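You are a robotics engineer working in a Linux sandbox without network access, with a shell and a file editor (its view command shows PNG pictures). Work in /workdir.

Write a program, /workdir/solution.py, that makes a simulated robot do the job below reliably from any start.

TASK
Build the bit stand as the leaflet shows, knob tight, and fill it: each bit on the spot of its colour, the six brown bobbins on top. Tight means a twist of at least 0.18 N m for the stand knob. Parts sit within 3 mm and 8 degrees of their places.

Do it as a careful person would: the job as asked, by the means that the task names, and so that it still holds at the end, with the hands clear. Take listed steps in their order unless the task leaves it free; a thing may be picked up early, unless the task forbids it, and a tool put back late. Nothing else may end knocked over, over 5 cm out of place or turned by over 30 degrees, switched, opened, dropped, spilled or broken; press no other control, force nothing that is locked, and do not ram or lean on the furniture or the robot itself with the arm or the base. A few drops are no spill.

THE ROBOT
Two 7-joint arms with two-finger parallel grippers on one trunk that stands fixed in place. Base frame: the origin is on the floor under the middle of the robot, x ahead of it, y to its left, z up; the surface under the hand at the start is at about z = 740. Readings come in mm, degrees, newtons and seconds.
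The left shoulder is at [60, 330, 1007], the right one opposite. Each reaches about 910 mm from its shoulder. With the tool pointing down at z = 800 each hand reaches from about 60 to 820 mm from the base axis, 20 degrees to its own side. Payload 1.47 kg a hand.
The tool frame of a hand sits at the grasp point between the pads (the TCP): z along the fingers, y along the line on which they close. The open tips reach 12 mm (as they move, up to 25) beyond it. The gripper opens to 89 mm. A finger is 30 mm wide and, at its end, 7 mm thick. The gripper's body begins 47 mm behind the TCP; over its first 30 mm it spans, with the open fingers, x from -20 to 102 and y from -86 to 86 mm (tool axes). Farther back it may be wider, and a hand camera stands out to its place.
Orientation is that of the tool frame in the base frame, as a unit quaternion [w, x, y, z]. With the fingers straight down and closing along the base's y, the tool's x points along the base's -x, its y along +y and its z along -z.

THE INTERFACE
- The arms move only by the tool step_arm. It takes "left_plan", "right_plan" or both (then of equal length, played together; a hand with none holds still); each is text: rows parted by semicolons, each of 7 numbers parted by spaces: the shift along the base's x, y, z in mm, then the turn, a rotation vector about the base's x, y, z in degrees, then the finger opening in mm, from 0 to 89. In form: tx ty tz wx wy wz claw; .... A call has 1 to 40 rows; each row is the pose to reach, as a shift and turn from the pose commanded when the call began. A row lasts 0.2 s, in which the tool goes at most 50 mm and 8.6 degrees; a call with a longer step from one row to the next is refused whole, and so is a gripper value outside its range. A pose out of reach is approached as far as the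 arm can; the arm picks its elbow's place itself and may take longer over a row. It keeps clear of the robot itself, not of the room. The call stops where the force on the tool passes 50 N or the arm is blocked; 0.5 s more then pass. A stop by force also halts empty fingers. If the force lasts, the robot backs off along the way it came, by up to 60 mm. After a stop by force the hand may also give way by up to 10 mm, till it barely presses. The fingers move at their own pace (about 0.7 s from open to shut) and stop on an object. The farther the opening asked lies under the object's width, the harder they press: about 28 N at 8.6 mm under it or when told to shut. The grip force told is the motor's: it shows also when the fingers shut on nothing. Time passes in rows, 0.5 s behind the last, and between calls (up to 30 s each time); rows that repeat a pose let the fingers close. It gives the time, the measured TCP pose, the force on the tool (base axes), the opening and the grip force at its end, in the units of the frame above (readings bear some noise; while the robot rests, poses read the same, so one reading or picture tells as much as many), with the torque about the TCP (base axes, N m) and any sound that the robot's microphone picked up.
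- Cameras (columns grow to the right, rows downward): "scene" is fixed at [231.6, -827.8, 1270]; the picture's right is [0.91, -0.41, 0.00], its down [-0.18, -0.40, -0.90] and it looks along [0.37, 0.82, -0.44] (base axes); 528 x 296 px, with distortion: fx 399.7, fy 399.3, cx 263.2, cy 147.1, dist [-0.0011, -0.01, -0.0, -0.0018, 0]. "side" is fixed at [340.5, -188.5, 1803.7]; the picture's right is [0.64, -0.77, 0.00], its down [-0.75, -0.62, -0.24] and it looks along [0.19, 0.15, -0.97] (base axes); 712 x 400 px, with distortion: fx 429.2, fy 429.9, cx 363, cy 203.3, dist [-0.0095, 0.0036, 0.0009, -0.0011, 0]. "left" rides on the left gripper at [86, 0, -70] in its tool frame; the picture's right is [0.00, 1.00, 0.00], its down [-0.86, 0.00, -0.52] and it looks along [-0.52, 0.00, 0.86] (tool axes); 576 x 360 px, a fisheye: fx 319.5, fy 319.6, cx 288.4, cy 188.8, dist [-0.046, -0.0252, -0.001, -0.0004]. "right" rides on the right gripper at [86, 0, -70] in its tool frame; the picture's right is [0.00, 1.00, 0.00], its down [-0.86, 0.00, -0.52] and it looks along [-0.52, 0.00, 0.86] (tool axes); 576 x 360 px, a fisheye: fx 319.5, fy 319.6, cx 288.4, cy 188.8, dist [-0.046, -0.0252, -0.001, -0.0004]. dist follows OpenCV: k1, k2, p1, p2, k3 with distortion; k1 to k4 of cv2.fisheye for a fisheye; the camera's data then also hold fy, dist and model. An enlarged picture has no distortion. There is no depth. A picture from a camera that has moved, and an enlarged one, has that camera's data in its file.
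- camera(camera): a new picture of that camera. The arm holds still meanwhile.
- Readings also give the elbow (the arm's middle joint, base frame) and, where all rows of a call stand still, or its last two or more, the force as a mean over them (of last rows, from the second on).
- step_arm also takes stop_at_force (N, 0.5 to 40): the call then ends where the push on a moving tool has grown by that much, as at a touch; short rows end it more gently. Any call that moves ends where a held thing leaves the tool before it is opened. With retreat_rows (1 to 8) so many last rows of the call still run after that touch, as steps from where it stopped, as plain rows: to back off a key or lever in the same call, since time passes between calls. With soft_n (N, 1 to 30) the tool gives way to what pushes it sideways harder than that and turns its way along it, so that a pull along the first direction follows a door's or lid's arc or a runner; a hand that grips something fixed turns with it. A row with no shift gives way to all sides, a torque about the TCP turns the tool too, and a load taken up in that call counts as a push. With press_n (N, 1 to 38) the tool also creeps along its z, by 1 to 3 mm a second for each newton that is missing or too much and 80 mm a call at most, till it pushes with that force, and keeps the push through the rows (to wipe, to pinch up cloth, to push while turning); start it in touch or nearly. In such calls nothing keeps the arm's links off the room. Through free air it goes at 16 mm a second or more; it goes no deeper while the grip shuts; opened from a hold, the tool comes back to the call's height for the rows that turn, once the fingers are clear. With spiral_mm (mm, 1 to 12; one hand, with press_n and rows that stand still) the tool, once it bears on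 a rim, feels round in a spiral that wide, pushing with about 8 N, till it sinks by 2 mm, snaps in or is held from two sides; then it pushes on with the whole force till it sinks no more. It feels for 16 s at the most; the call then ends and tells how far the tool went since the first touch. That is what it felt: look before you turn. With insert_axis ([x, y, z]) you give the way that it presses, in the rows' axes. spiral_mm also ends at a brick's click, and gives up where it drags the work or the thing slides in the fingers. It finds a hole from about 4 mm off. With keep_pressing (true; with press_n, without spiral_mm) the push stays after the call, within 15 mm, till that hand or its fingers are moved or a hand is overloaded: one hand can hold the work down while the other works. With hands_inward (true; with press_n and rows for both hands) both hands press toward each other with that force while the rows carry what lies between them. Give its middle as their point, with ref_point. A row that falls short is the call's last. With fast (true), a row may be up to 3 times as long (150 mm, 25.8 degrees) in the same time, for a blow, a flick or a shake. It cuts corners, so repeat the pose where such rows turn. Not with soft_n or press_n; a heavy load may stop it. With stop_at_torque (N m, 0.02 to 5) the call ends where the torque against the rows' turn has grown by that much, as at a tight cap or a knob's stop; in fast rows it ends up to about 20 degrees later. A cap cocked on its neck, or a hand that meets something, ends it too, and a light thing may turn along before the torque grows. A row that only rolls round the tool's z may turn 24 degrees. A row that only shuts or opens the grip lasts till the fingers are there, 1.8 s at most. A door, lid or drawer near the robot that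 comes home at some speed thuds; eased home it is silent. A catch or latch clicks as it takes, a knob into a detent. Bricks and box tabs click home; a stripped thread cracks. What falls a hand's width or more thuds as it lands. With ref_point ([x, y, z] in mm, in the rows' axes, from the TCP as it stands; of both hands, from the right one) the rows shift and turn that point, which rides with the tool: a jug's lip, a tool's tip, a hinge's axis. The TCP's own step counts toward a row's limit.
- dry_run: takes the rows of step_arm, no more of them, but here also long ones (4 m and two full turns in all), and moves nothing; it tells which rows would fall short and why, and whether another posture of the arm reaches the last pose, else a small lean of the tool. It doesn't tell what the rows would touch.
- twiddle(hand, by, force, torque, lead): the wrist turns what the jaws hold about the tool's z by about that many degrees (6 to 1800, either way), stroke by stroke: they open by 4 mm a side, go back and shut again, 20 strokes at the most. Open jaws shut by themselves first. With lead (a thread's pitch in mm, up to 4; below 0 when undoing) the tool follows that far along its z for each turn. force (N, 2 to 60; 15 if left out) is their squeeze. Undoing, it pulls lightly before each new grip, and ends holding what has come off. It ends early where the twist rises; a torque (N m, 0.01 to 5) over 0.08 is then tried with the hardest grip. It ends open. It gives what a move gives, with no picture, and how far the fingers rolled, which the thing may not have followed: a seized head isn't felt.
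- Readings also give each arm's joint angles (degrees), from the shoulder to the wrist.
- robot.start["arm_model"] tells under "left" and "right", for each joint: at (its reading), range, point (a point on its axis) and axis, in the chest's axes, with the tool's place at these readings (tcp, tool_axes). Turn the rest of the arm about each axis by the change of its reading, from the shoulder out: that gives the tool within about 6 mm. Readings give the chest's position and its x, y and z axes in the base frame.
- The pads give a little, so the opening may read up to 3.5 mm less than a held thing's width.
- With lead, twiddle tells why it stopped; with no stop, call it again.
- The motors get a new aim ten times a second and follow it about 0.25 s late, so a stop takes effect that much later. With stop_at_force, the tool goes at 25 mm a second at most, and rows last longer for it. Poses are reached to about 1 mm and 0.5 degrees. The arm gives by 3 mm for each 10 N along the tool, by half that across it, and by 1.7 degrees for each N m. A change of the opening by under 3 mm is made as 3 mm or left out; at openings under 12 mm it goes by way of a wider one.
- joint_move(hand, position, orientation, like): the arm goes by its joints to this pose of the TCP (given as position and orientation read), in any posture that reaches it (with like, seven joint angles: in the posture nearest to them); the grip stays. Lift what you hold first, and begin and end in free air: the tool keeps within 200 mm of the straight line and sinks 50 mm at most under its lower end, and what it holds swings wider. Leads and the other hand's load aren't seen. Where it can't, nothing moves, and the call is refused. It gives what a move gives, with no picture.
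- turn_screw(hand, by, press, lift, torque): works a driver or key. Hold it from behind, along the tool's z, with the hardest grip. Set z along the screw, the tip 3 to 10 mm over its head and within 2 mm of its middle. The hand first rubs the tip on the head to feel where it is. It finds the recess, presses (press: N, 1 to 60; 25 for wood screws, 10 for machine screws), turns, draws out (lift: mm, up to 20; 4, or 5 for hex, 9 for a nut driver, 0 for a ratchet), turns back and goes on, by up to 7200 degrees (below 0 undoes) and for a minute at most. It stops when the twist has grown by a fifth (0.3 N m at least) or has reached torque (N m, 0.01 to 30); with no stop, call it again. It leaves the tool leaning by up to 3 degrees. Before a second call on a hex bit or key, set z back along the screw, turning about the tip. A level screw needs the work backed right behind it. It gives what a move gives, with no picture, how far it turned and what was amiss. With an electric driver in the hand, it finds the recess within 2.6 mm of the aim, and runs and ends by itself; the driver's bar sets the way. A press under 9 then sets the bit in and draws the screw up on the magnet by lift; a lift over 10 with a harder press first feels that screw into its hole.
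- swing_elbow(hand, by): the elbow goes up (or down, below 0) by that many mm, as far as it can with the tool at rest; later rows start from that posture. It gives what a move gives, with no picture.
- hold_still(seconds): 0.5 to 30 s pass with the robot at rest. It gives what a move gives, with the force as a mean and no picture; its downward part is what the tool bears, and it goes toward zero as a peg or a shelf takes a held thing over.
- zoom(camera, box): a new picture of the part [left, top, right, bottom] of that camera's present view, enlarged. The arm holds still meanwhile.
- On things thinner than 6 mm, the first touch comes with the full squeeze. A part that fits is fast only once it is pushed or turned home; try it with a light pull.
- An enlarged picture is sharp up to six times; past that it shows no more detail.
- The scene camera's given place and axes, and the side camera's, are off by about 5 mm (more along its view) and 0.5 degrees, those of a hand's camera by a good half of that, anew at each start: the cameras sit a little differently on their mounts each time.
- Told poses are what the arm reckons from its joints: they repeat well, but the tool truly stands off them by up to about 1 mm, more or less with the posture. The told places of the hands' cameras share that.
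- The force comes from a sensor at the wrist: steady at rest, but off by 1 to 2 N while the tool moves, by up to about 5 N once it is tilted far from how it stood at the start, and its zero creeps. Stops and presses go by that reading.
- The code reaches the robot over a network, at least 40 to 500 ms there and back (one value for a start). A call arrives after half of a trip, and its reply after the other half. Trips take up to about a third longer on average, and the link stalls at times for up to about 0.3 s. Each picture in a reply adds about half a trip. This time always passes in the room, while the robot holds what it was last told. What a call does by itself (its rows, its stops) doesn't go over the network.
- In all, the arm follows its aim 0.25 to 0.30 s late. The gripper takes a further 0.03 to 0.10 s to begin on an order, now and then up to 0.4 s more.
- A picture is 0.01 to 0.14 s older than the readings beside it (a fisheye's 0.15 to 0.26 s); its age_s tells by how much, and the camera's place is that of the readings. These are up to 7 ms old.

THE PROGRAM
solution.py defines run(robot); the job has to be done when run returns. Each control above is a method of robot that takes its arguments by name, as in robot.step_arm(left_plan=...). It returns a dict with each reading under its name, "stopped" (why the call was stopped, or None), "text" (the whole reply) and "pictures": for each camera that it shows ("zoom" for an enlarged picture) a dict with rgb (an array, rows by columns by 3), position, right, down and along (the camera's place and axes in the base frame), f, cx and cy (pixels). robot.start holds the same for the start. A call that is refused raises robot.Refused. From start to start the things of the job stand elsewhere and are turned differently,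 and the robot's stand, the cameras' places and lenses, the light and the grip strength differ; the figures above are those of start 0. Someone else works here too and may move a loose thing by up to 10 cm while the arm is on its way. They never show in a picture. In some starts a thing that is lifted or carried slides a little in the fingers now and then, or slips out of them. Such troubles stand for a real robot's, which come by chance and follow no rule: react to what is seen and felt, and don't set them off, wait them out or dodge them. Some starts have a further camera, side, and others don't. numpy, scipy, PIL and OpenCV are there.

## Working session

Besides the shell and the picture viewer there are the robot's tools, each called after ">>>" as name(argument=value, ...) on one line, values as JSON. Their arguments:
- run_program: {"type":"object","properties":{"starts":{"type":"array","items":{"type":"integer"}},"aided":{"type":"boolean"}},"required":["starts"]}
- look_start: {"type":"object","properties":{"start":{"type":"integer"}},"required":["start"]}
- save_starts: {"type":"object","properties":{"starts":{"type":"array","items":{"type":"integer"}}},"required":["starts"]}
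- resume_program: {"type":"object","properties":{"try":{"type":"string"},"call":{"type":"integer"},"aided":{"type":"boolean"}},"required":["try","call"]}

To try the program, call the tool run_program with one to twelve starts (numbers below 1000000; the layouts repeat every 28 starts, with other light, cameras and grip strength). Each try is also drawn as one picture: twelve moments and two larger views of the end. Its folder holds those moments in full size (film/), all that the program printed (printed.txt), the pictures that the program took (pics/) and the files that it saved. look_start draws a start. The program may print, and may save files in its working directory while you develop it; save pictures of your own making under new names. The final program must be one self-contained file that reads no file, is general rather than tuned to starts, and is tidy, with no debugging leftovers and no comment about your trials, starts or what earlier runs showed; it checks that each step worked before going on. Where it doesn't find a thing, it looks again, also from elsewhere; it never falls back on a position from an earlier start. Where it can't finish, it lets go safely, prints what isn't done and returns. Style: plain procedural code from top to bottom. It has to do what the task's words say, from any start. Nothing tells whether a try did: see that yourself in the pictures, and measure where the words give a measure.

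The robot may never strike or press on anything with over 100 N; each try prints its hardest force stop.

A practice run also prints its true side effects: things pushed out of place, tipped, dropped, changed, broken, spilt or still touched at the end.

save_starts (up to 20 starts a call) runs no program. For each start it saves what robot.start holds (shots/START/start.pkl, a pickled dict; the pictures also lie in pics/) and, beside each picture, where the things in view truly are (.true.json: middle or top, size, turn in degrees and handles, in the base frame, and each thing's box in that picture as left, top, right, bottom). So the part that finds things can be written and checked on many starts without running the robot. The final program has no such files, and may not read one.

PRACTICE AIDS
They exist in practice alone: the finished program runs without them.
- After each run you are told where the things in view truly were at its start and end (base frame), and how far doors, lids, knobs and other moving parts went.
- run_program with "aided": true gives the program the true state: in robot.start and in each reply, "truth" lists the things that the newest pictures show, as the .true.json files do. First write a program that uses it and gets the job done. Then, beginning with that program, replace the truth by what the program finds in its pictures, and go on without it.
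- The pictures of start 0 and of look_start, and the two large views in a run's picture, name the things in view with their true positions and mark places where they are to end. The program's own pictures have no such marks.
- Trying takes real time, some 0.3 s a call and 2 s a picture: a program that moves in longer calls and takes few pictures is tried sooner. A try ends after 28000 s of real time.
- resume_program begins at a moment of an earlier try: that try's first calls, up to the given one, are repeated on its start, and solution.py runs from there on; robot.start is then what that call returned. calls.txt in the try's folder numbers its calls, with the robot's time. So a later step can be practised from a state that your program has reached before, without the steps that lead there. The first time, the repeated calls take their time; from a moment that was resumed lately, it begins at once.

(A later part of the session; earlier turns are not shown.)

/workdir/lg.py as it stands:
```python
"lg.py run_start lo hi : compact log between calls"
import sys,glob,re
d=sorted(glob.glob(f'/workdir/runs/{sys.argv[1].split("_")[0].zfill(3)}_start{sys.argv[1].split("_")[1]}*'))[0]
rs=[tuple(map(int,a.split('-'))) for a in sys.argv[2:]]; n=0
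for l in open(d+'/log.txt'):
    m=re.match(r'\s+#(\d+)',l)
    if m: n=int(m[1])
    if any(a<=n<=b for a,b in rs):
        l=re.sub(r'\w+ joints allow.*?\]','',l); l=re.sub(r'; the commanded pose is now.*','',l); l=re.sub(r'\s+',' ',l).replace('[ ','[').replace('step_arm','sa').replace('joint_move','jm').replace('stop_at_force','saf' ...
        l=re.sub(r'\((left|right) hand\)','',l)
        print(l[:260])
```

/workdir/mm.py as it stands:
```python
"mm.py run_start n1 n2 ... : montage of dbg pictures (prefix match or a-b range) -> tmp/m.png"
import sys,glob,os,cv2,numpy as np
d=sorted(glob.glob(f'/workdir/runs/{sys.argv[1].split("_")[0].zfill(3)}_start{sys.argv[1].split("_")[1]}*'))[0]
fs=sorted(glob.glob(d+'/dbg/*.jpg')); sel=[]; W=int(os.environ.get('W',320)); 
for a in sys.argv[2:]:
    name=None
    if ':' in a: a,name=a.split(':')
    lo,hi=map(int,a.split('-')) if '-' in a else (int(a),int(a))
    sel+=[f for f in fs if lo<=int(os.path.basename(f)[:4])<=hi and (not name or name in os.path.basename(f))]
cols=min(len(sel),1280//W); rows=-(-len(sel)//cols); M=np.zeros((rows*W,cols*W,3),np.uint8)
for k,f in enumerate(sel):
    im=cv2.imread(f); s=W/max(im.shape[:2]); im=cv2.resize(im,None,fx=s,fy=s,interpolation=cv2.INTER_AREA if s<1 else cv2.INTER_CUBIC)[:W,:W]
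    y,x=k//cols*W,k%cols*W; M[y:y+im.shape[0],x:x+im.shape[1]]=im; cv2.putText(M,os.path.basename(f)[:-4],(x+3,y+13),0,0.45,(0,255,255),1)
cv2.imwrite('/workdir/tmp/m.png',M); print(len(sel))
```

View /workdir/tmp/m.png

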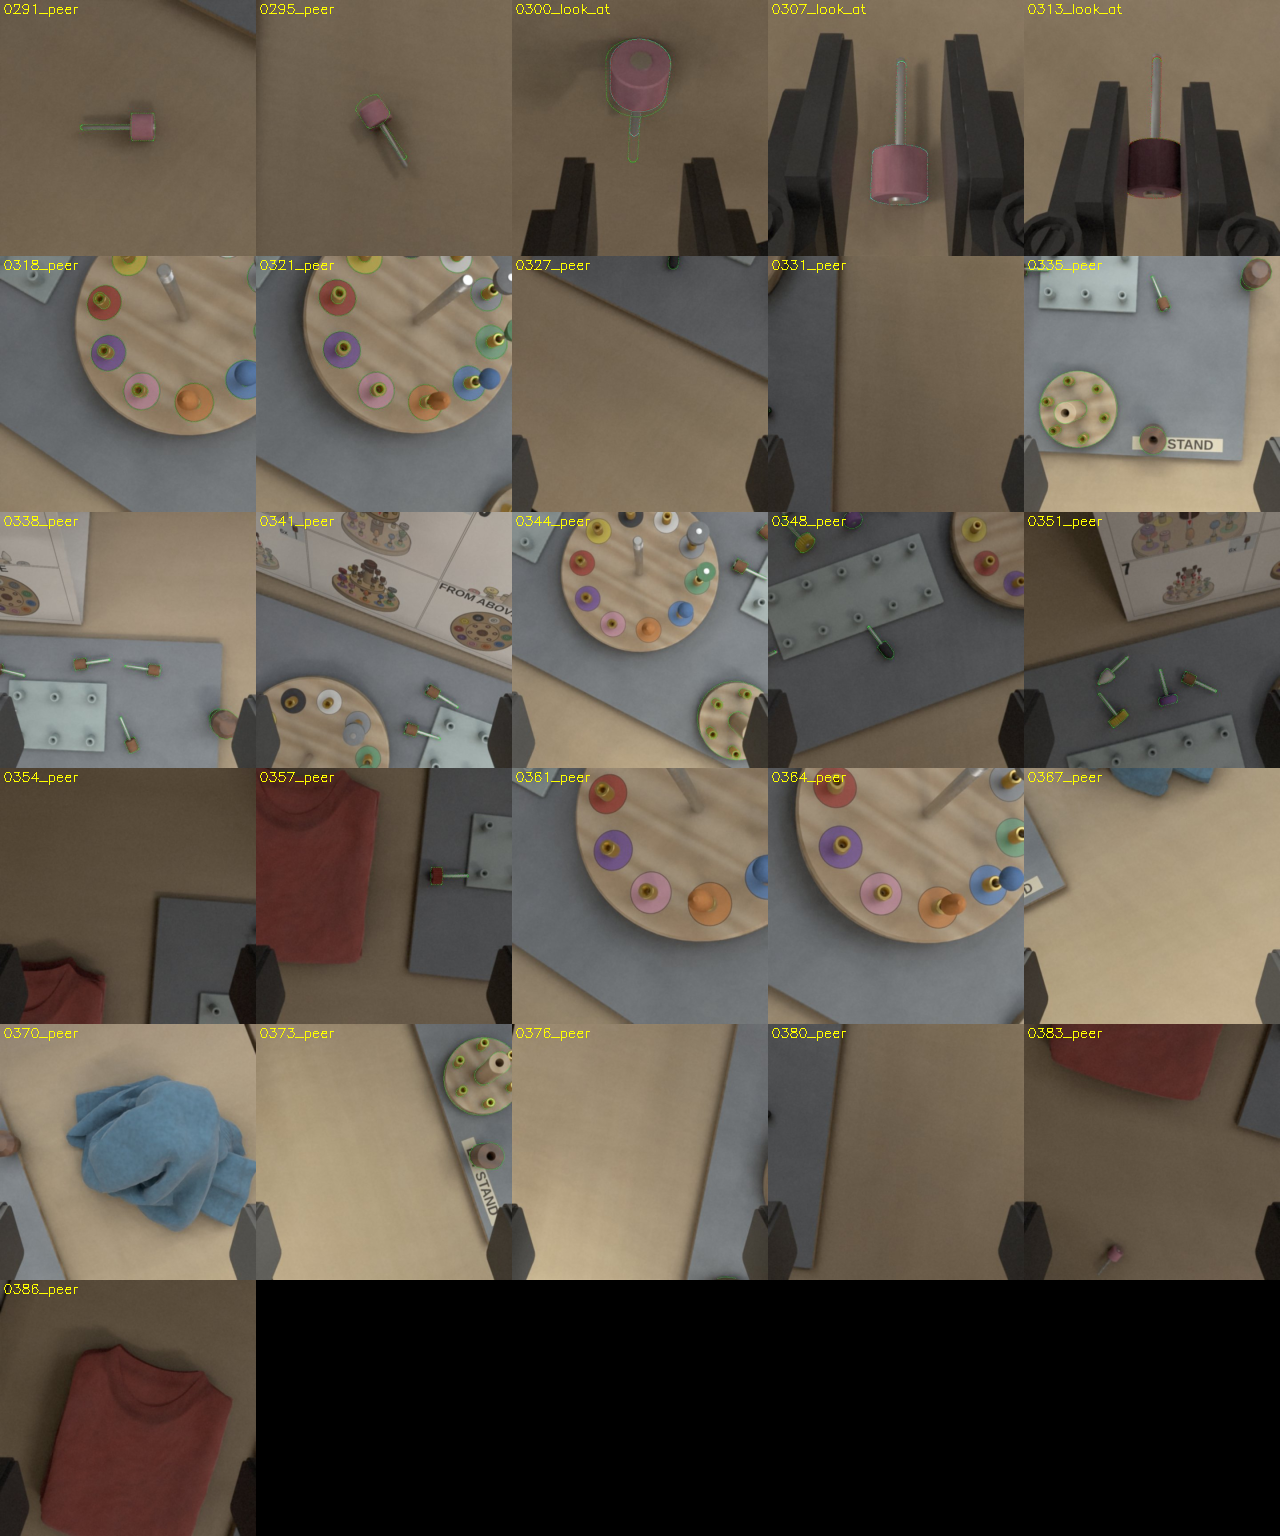

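```bash
cd /workdir && sed -n 1,66p src/e_scene.py | grep -n "MAP" ; python lg.py 32_66 701-754 840-975 | grep -v "^ #[0-9]* sa [lr]3 " | cut -c1-190 | grep -v "^ fit.*s0\.[6-9]" | head -150
```

```text
6:MAP = grid(310 + CELL * np.arange(400), -600 + CELL * np.arange(800), [0])[:, :, 0]
35:        pixels = project(view, MAP + z * UP)
56:    return MAP[matches[best][1]] + z * UP, spin(angles[best])
 #701 sa r6 t1353 p[614.7 -51.6 974.7] w34.9 g0.0 F[-1.6 1.8 -1.8] M-0.13 J[18 17 4 100 24 48 118] 
=== tier call 701 t1353 real 1232 cpu 91 
 #703 jm r t1358 p[480.1 -263.5 986.6] w88.6 g0.0 F[-1.2 1.6 -1.3] M-0.13 J[10 -24 -6 146 26 37 -26] 
 #706 jm r t1362 p[447. -178.1 993.7] w88.6 g0.0 F[-1.6 1.7 -1.5] M-0.04 J[28 -20 -2 136 -12 53 45] 
 #707 jm r t1364 p[435. -147.4 975. ] w88.6 g0.0 F[-1.7 1.6 -1.3] M0.04 J[44 -9 4 133 -49 69 115] 
 stock 1.8s tier86@488,-213,795/1.0 brown64@596,-239,756/0.0 
 plan_fitting 1.1s <kind=tier p=[488.31 -213.11 795.45] R=[-0. 0. 1.] score=0.86> [[left, right], [right, <kind=tier p=[-6. 0. 14.] R=[0. 0. -1.] lean=0 touch=[0. 0. 0.]>, [490.94 -218.48 80
 #711 jm r t1372 p[490.9 -219.4 975. ] w26.3 g0.0 F[-1.5 1.6 -1.3] M0.0 J[16 -5 -2 121 0 64 78] 
 #712 sa r6 {'saf': 5} t1378 p[490.9 -217.4 841.5] w26.3 g0.1 F[-1.3 1.6 -1.4] M0.01 J[16 6 -1 132 0 42 78] 
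 #715 sa r1 t1381 p[491. -218.7 840.5] w26.3 g0.0 F[-1.4 1.4 -1.2] M0.0 J[16 6 -1 132 1 42 77] 
 #716 sa r12 {'saf': 3} t1384 p[491. -219.1 809.5] w26.3 g0.0 F[-1.3 1.5 -1.4] M0.0 J[16 10 -1 133 1 36 77] 
 #718 sa r2 t1386 p[490. -219.2 859.6] w22.0 g27.7 F[-1.8 1.6 -2.8] M0.0 J[16 4 -1 132 1 45 77] 
 grip <kind=tier p=[-6.32 0.49 14.26] R=[-0.01 0.02 -1. ] lean=0 touch=[0. 0. 0.] hand=right> 
 #721 sa r6 t1390 p[490.6 -218.9 975. ] w22.0 g28.0 F[-1.4 1.3 -2.3] M0.0 J[15 -5 -1 121 0 64 78] 
 #722 jm r t1392 p[638.4 21.9 974.7] w22.0 g27.7 F[-1.4 1.4 -2.5] M0.0 J[31 51 0 40 1 90 96] 
 #723 sa r6 {'saf': 5} t1394 p[647.8 25.7 950.5] w22.0 g28.8 F[-1.4 1.6 -2.1] M0.01 J[31 55 0 37 1 89 96] 
 #726 sa r2 t1397 p[578.4 -4.7 951.6] w22.0 g27.8 F[-1.6 1.4 -2.1] M0.0 J[32 30 0 79 1 72 97] 
 #729 sa r2 t1400 p[625.2 -43.8 944.3] w22.0 g27.3 F[-1.5 1.7 -2.1] M-0.01 J[27 35 -1 72 2 74 91] 
 grip <kind=tier p=[-6.37 0.47 14.19] R=[-0.01 0.01 -1. ] lean=0 touch=[0. 0. 0.] hand=right> 
 #732 sa r1 t1402 p[624.5 -44.3 934.8] w22.0 g27.6 F[-1.2 1.8 -2. ] M-0.01 J[27 35 -1 73 2 72 91] 
 #733 sa r10 {'saf': 3} t1404 p[624.6 -44.3 927.4] w22.0 g27.3 F[-1.6 1.4 -1.8] M0.0 J[27 35 -1 74 2 72 91] STOP row 6 : touch; the commanded pose now lies on the row's line, as far along as
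 #734 sa r2 {'press_n': 8, 'spiral_mm': 5, 'insert_axis': [0, 0, -1]} t1423 p[621. -57.4 859.1] w22.0 g27.6 F[1.3 7. 1.5] M-0.04 J[26 36 -1 85 2 59 89] the right tool went since the first to
 #735 sa r1 {'saf': 6, 'soft_n': 4} t1424 p[621. -57.4 859.1] w22.0 g28.2 F[1. 7. 1.5] M-0.04 J[26 36 -1 85 2 59 89] 
 #737 sa r1 t1427 p[620.4 -63.8 878.7] w26.6 g1.6 F[1.1 2.2 -2.1] M-0.04 J[27 34 -2 84 2 63 89] 
 #738 sa r1 t1428 p[619.8 -57.1 884.6] w26.3 g0.1 F[-1.6 1.4 -1.5] M0.0 J[27 35 -2 82 2 64 89] 
 seat tier None 
 #741 sa r6 t1431 p[619.9 -56.8 974.5] w26.3 g0.0 F[-1.9 1.5 -1.8] M0.0 J[27 32 -2 72 1 77 90] 
tier: the tier is not right in its place 
 #743 jm r t1436 p[593.5 -104. 980.4] w88.9 g0.1 F[-1.6 1.5 -1.4] M-0.17 J[16 3 5 125 38 21 -34] 
 #746 jm r t1440 p[552.3 -24.4 979.8] w88.9 g0.0 F[-1.6 1.3 -1.2] M-0.11 J[28 3 5 125 -38 21 34] 
 fit find_base n[745, 748] d[0.29 0.32 0.13] t[0. 0. -0.15] s0.56 
 fit find_base n[745, 748] d[0.32 0.3 0. ] t[0. 0. -0.15] s0.56 
=== tier call 748 t1441 real 1322 cpu 96 
 #749 jm r t1446 p[592.4 -113.2 982.4] w88.9 g0.0 F[-1.6 1.5 -1.4] M-0.2 J[16 2 4 125 49 24 -41] 
 #752 jm r t1450 p[553.1 -35. 982.9] w88.9 g0.0 F[-1.5 1.4 -1.5] M-0.13 J[27 2 6 125 -50 24 42] 
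 seat tier (array([-0.28, -0.06, 0.44]), 0.45) 
=== knob call 754 t1451 real 1330 cpu 98 
 #840 sa r6 t1770 p[569.8 -302.4 975.4] w18.4 g0.0 F[-1.3 0.8 -0.6] M0.0 J[1 7 2 107 0 66 -57] 
=== brown bobbin call 840 t1770 real 1936 cpu 105 
 #842 jm r t1774 p[508.5 -365.7 980.7] w88.9 g0.1 F[-1.6 1.6 -1.4] M-0.16 J[1 -23 -8 150 34 21 -33] 
 #845 jm r t1778 p[505.9 -269.9 980.6] w88.9 g0.0 F[-1.5 1.5 -1.3] M-0.08 J[2 -22 8 150 -34 22 33] 
 stock 0.3s brown81@568,-307,756/0.0 brown71@597,-241,756/-0.0 
 plan_fitting 0.5s <kind=brown p=[567.51 -307.32 755.9 ] R=[0.5 0.86 0. ] score=0.81> [[left, right], [right, <kind=brown p=[-11. 0. 20.] R=[-0.5 0. -0.87] lean=30 touch=[0. 0. 0.]>, [573.45
 #849 jm r t1785 p[573.3 -297.3 974.7] w17.6 g0.1 F[-1.1 1.4 -1. ] M0.2 J[26 48 -8 58 -34 119 133] 
 #850 sa r6 {'saf': 5} t1792 p[573.4 -296.9 807.6] w17.6 g0.1 F[-1.2 1.4 -0.9] M0.2 J[25 60 -8 65 -30 104 144] 
 #853 sa r1 t1795 p[573.1 -296.9 807.5] w17.6 g0.1 F[-1. 1.4 -0.8] M0.18 J[25 59 -8 66 -30 104 144] 
 #854 sa r12 {'saf': 3} t1798 p[573.7 -297.3 775.7] w17.6 g0.1 F[-1.1 1.4 -0.8] M0.19 J[25 62 -8 64 -29 102 145] 
 #856 sa r2 t1801 p[574. -297.4 825.9] w13.0 g27.9 F[-0.8 1.8 -1. ] M0.18 J[24 56 -6 66 -31 105 144] 
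 grip <kind=brown p=[-10.91 -0.13 20.35] R=[-0.51 0.01 -0.86] lean=30 touch=[0. 0. 0.] hand=right> 
 #859 sa r6 t1804 p[573.5 -296.8 975.1] w13.0 g27.6 F[-1. 1.6 -1.5] M0.19 J[26 47 -10 60 -33 118 134] 
 #860 jm r t1806 p[620.1 -180.6 993.5] w13.0 g27.5 F[-1.5 1.4 -1.3] M0.08 J[18 44 -2 47 -4 108 101] 
 #861 jm r t1808 p[643.2 -74.6 974.4] w13.0 g27.5 F[-1.5 1.5 -1.2] M-0.03 J[10 49 6 47 24 96 68] 
 #862 sa r6 {'saf': 5} t1811 p[666.8 -68.2 913.9] w13.0 g27.6 F[-1.3 1.3 -1.1] M-0.03 J[11 59 6 39 23 94 67] 
 fit side_view n[866] d[-0.33 0.07 -0.99] t[0. 0. 0.] s0.46 
 grip <kind=brown p=[-10.88 0.44 20.39] R=[-0.52 0.01 -0.86] lean=30 touch=[0. 0. 0.] hand=right> 
 fit sight_stand n[864] d[-0.38 -0.33 0.41] t[0. 0. 0.21] s0.40 
 #867 sa r1 {'saf': 4} t1817 p[666.8 -68.2 878.1] w13.0 g28.0 F[-1.4 1.6 -1.1] M-0.02 J[11 59 6 46 23 89 65] 
 grip <kind=brown p=[-10.91 -0.06 20.34] R=[-0.51 0.01 -0.86] lean=30 touch=[0. 0. 0.] hand=right> 
 tip [0. 0. 0.] 
 fit sight_stand n[864, 869] d[-0.27 0.26 -0.56] t[0. 0. -0.38] s0.35 
brown bobbin: the stand is not where it was 
 #870 sa r6 t1820 p[641.7 -74.2 974.9] w13.0 g28.1 F[-1.6 1.5 -1.1] M-0.03 J[10 48 7 48 23 96 68] 
 #871 jm r t1824 p[592.2 -118.8 980.6] w13.0 g27.9 F[-1.7 1.6 -1.2] M-0.19 J[17 2 3 126 39 22 -34] 
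 #874 jm r t1828 p[550.6 -34.5 980.9] w13.0 g28.0 F[-1.5 1.3 -0.9] M-0.11 J[26 2 7 126 -40 22 35] 
 fit find_base n[873, 876] d[0.15 0.9 0.14] t[0. 0. -0.35] s0.55 
 fit find_base n[873, 876] d[0.17 0.91 0. ] t[0. 0. -0.35] s0.55 
 fit find_stand n[873, 876] d[-0.14 0.03 0.2 ] t[0. 0. -1.71] s0.51 
 #877 jm r t1834 p[645.6 -74.7 974.9] w13.0 g28.0 F[-1.2 1.6 -1.5] M0.0 J[9 49 8 48 23 95 70] 
 #878 sa r6 {'saf': 5} t1837 p[666.5 -69.6 913.1] w13.0 g28.0 F[-1.5 1.3 -1.3] M-0.04 J[10 57 8 43 22 92 68] 
 fit side_view n[881] d[0.49 0.45 -1.41] t[0. 0. 0.] s0.47 
 grip <kind=brown p=[-10.86 0.54 20.42] R=[-0.52 0.02 -0.86] lean=30 touch=[0. 0. 0.] hand=right> 
 fit sight_stand n[880] d[-0.09 -0.63 0.14] t[0. 0. -1.93] s0.41 
 #882 sa r1 {'saf': 4} t1841 p[666.7 -70.7 878.2] w13.0 g28.0 F[-1.6 1.7 -1.1] M-0.03 J[10 57 8 49 22 87 66] 
 grip <kind=brown p=[-10.87 0.3 20.41] R=[-0.51 0.01 -0.86] lean=30 touch=[0. 0. 0.] hand=right> 
 tip [0. 0. 0.] 
 fit sight_stand n[880, 884] d[-0.04 -0.07 0.16] t[0. 0. -0.69] s0.35 
 fit sight_mouth n[884] d[0.67 -0.02 -0.73] t[0. 0. 0.] s0.21 
 #885 sa r1 t1844 p[666.5 -72.9 876.1] w13.0 g28.1 F[-1.4 1.7 -1.2] M-0.03 J[10 57 8 49 22 86 66] 
 #886 sa r1 t1844 p[666.9 -71.7 875.2] w13.0 g28.5 F[-1.2 1.7 -1.2] M-0.03 J[10 57 8 49 22 86 66] 
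 #887 sa r31 {'saf': 9, 'soft_n': 1.5} t1851 p[666.7 -71.8 863.7] w13.0 g28.1 F[-1.4 1.6 -1. ] M-0.02 J[10 57 8 50 22 85 65] 
 sunk [-0.54 0.01 8.33] 
 #888 sa r9 {'saf': 9, 'soft_n': 1.5} t1854 p[667.2 -71.7 859.9] w13.0 g27.7 F[-1.1 1.8 -0.4] M-0.02 J[10 57 8 51 22 84 64] STOP row 9 : touch; the commanded pose now lies on the row's line,
 sunk [-1.13 -0.25 12.1 ] 
 fit sight_mouth n[890] d[-2.09 -1.7 -0.55] t[0. 0. 0.] s0.31 
 beside False 
 #892 sa r1 t1858 p[666.8 -72.6 883.7] w17.6 g0.0 F[-1.5 1.9 -2. ] M-0.01 J[10 57 8 48 22 87 66] 
 seat brown None 
 #895 sa r6 t1862 p[647.1 -76.7 975.1] w17.6 g0.1 F[-1.4 1.9 -1.1] M-0.01 J[9 49 8 48 23 95 69] 
brown bobbin: the brown bobbin is not right in its place 
 #897 jm r t1866 p[589.9 -113.5 979.6] w88.6 g0.1 F[-2. 1.6 -1. ] M-0.23 J[18 1 4 127 36 20 -32] 
 #900 jm r t1870 p[553. -39.8 979.4] w88.6 g0.0 F[-1.5 1.5 -1. ] M-0.15 J[26 1 5 127 -37 20 33] 
 fit find_base n[899, 902] d[0.23 -0.71 -0.06] t[0. 0. -0.27] s0.57 
 fit find_base n[899, 902] d[0.22 -0.69 0. ] t[0. 0. -0.28] s0.57 
 fit find_stand n[899, 902] d[-0.22 0.08 0.32] t[0. 0. 0.85] s0.53 
=== brown bobbin call 902 t1871 real 2020 cpu 110 
 #903 jm r t1875 p[622.9 -107.2 980.9] w88.6 g0.2 F[-1.7 1.6 -1. ] M-0.22 J[10 7 10 120 41 21 -34] 
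 #906 jm r t1879 p[593.1 -42.8 980.1] w88.6 g0.0 F[-1.5 1.5 -1.3] M-0.14 J[33 7 -3 120 -43 21 36] 
 seat brown None 
 #909 jm r t1883 p[625.6 -121.4 979.5] w88.6 g0.0 F[-1.6 1.4 -0.9] M-0.18 J[11 7 8 120 32 22 -30] 
 #912 jm r t1887 p[586.7 -37.5 979.7] w88.6 g0.1 F[-1.3 1.5 -0.7] M-0.15 J[31 7 -1 120 -34 22 30] 
 stock 0.9s brown73@628,-29,818/0.0 brown69@646,-185,760/-0.0 
 #915 jm r t1892 p[695.1 -303.4 981.9] w88.6 g0.0 F[-1.5 1.5 -0.8] M-0.18 J[-5 13 5 112 37 26 -33] 
 #918 jm r t1896 p[680.4 -195. 980.2] w88.6 g0.1 F[-1.4 1.5 -1.3] M-0.1 J[21 12 -8 113 -32 23 29] 
 stock 0.4s brown79@736,-245,756/-0.0 brown67@700,-210,760/-0.0 
 plan_fitting 0.6s <kind=brown p=[735.66 -244.57 755.99] R=[-0.66 -0.75 -0.02] score=0.79> [[left, right], [right, <kind=brown p=[-13. 0. 14.] R=[-0.42 0. -0.91] lean=25 touch=[0. 0. 0.]>, [
 #922 jm r t1902 p[701.3 -234.7 997.7] w18.0 g0.2 F[-1.7 1.5 -1.3] M-0.17 J[2 15 4 104 27 33 -44] 
 #923 jm r t1904 p[730.9 -250.4 974.4] w18.0 g0.0 F[-1.6 1.7 -1.2] M-0.31 J[-12 24 10 104 88 43 -119] 
 #924 sa r6 {'saf': 5} t1912 p[730.7 -249.7 805.9] w18.0 g0.0 F[-1.7 1.6 -0.6] M-0.31 J[-13 43 10 101 101 44 -142] 
 #927 sa r1 t1914 p[730.3 -250.8 805.6] w18.0 g0.0 F[-1.9 1.7 -1.1] M-0.34 J[-12 42 10 101 100 43 -141] 
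 #928 sa r12 {'saf': 3} t1918 p[730.6 -250.5 773.7] w18.0 g0.1 F[-1.7 1.6 -1. ] M-0.32 J[-12 47 10 99 102 43 -144] 
 #930 sa r2 t1920 p[730.3 -250.8 823.3] w12.2 g28.2 F[-1.5 1.8 -1. ] M-0.32 J[-12 40 10 102 100 43 -139] 
 grip <kind=brown p=[-13.42 -0.09 13.46] R=[-0.43 -0.01 -0.9 ] lean=25 touch=[0. 0. 0.] hand=right> 
 #933 sa r6 t1924 p[730.8 -250.1 974.5] w12.2 g28.1 F[-1.2 1.8 -1.5] M-0.29 J[-11 23 9 104 87 43 -118] 
 #934 jm REFUSED it found no way there; nothing moved 
 #934 jm r t1927 p[699. -93.3 992.2] w12.2 g27.6 F[-1.3 1.7 -1.2] M-0.18 J[0 36 8 77 52 69 -26] 
 #935 jm r t1929 p[642.9 -73.4 974.5] w12.2 g27.8 F[-1.1 1.6 -1.1] M-0.01 J[13 48 4 48 20 95 64] 
 #936 sa r6 {'saf': 5} t1933 p[666.3 -66.1 907.6] w12.2 g27.8 F[-1.6 1.9 -1.2] M-0.01 J[14 57 4 42 20 92 63] 
 fit side_view n[939] d[-1.83 -0.6 -0.41] t[0. 0. 0.] s0.49 
 grip <kind=brown p=[-13.44 -0.04 13.44] R=[-0.42 -0.01 -0.91] lean=25 touch=[0. 0. 0.] hand=right> 
 fit sight_stand n[938] d[-0.3 -0.09 0.15] t[0. 0. -1.13] s0.40 
 #940 sa r1 {'saf': 4} t1937 p[666.6 -67.3 872.9] w12.2 g27.4 F[-1.3 1.9 -0.9] M0.0 J[14 57 4 48 20 86 61] 
 grip <kind=brown p=[-13.45 0.01 13.43] R=[-0.43 -0. -0.9 ] lean=25 touch=[0. 0. 0.] hand=right> 
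 tip [0. 0. 0.] 
 fit sight_stand n[938, 942] d[-0.47 0.03 -0.4 ] t[0. 0. -2.25] s0.36 
 fit sight_mouth n[942] d[-0.57 -1.04 -0.67] t[0. 0. 0.] s0.29 
 #943 sa r1 t1940 p[666.6 -69.7 870. ] w12.2 g27.5 F[-1.5 1.8 -1. ] M-0.01 J[14 56 4 49 20 86 60] 
 #944 sa r1 t1940 p[666.1 -68.2 869.6] w12.2 g27.8 F[-1.3 1.8 -1.1] M-0.01 J[14 56 4 49 20 86 60] 
 #945 sa r32 {'saf': 9, 'soft_n': 1.5} t1947 p[666.4 -68.8 857.1] w12.2 g27.7 F[-1.1 1.8 -1. ] M0.01 J[14 57 4 50 20 84 60] 
 sunk [-0.59 0.06 8.83] 
 #946 sa r9 {'saf': 9, 'soft_n': 1.5} t1950 p[666.6 -69. 854.3] w12.2 g27.8 F[-0.8 1.8 -0.4] M0.0 J[14 57 4 51 20 84 59] STOP row 9 : touch; the commanded pose now lies on the row's line, as
 sunk [-0.89 0.03 11.58] 
 #947 sa r7 {'saf': 9, 'soft_n': 1.5} t1952 p[666.8 -69. 854.2] w12.2 g27.8 F[-1.5 1.6 0.2] M0.01 J[13 57 4 50 20 84 59] STOP row 7 : touch; the commanded pose now lies on the row's line, as
 sunk [-1. -0.19 11.58] 
 fit sight_mouth n[949] d[0.03 -0.03 -0.1 ] t[0. 0. 0.] s0.33 
 beside False 
 #951 sa r1 t1957 p[666.7 -68.5 878.4] w18.4 g0.0 F[-1.3 1.7 -0.9] M-0.01 J[13 56 4 48 20 87 60] 
 seat brown None 
 #954 sa r6 t1961 p[643.7 -74.8 976.6] w18.4 g0.1 F[-1. 1.7 -1. ] M0.0 J[13 48 4 47 20 96 64] 
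brown bobbin: the brown bobbin is not right in its place 
 #956 jm r t1966 p[597.5 -130.8 982. ] w88.9 g0.0 F[-1.3 1.5 -0.9] M-0.19 J[14 2 4 124 45 26 -40] 
 #959 jm r t1970 p[546.6 -26.7 980.8] w88.9 g0.0 F[-1.3 1.5 -1.2] M-0.14 J[27 2 7 125 -43 24 38] 
 fit find_base n[958, 961] d[0.14 -0.79 0.17] t[0. 0. -0.29] s0.54 
 fit find_base n[958, 961] d[0.16 -0.8 0. ] t[0. 0. -0.3] s0.54 
 fit find_stand n[958, 961] d[-0.2 0.04 0.43] t[0. 0. -0.58] s0.51 
=== brown bobbin call 961 t1971 real 2094 cpu 115 
 #962 jm r t1975 p[622. -106.3 980.6] w88.9 g0.1 F[-1.5 1.6 -1.2] M-0.21 J[16 7 5 120 41 21 -34] 
 #965 jm r t1979 p[593.6 -44.8 980.1] w88.9 g0.0 F[-1.1 1.6 -1.2] M-0.15 J[38 7 -9 120 -41 20 35] 
 seat brown None 
 #968 jm r t1983 p[609.6 -99.7 981.7] w88.9 g0.1 F[-1.3 1.6 -1.3] M-0.19 J[17 6 4 121 44 24 -38] 
 #971 jm r t1988 p[564.5 -12.3 981.9] w88.9 g0.1 F[-1. 1.4 -1.4] M-0.12 J[38 6 -4 120 -47 26 40] 
```

```bash
cd /workdir && W=256 python mm.py 32_66 845-975
```

```text
34
```

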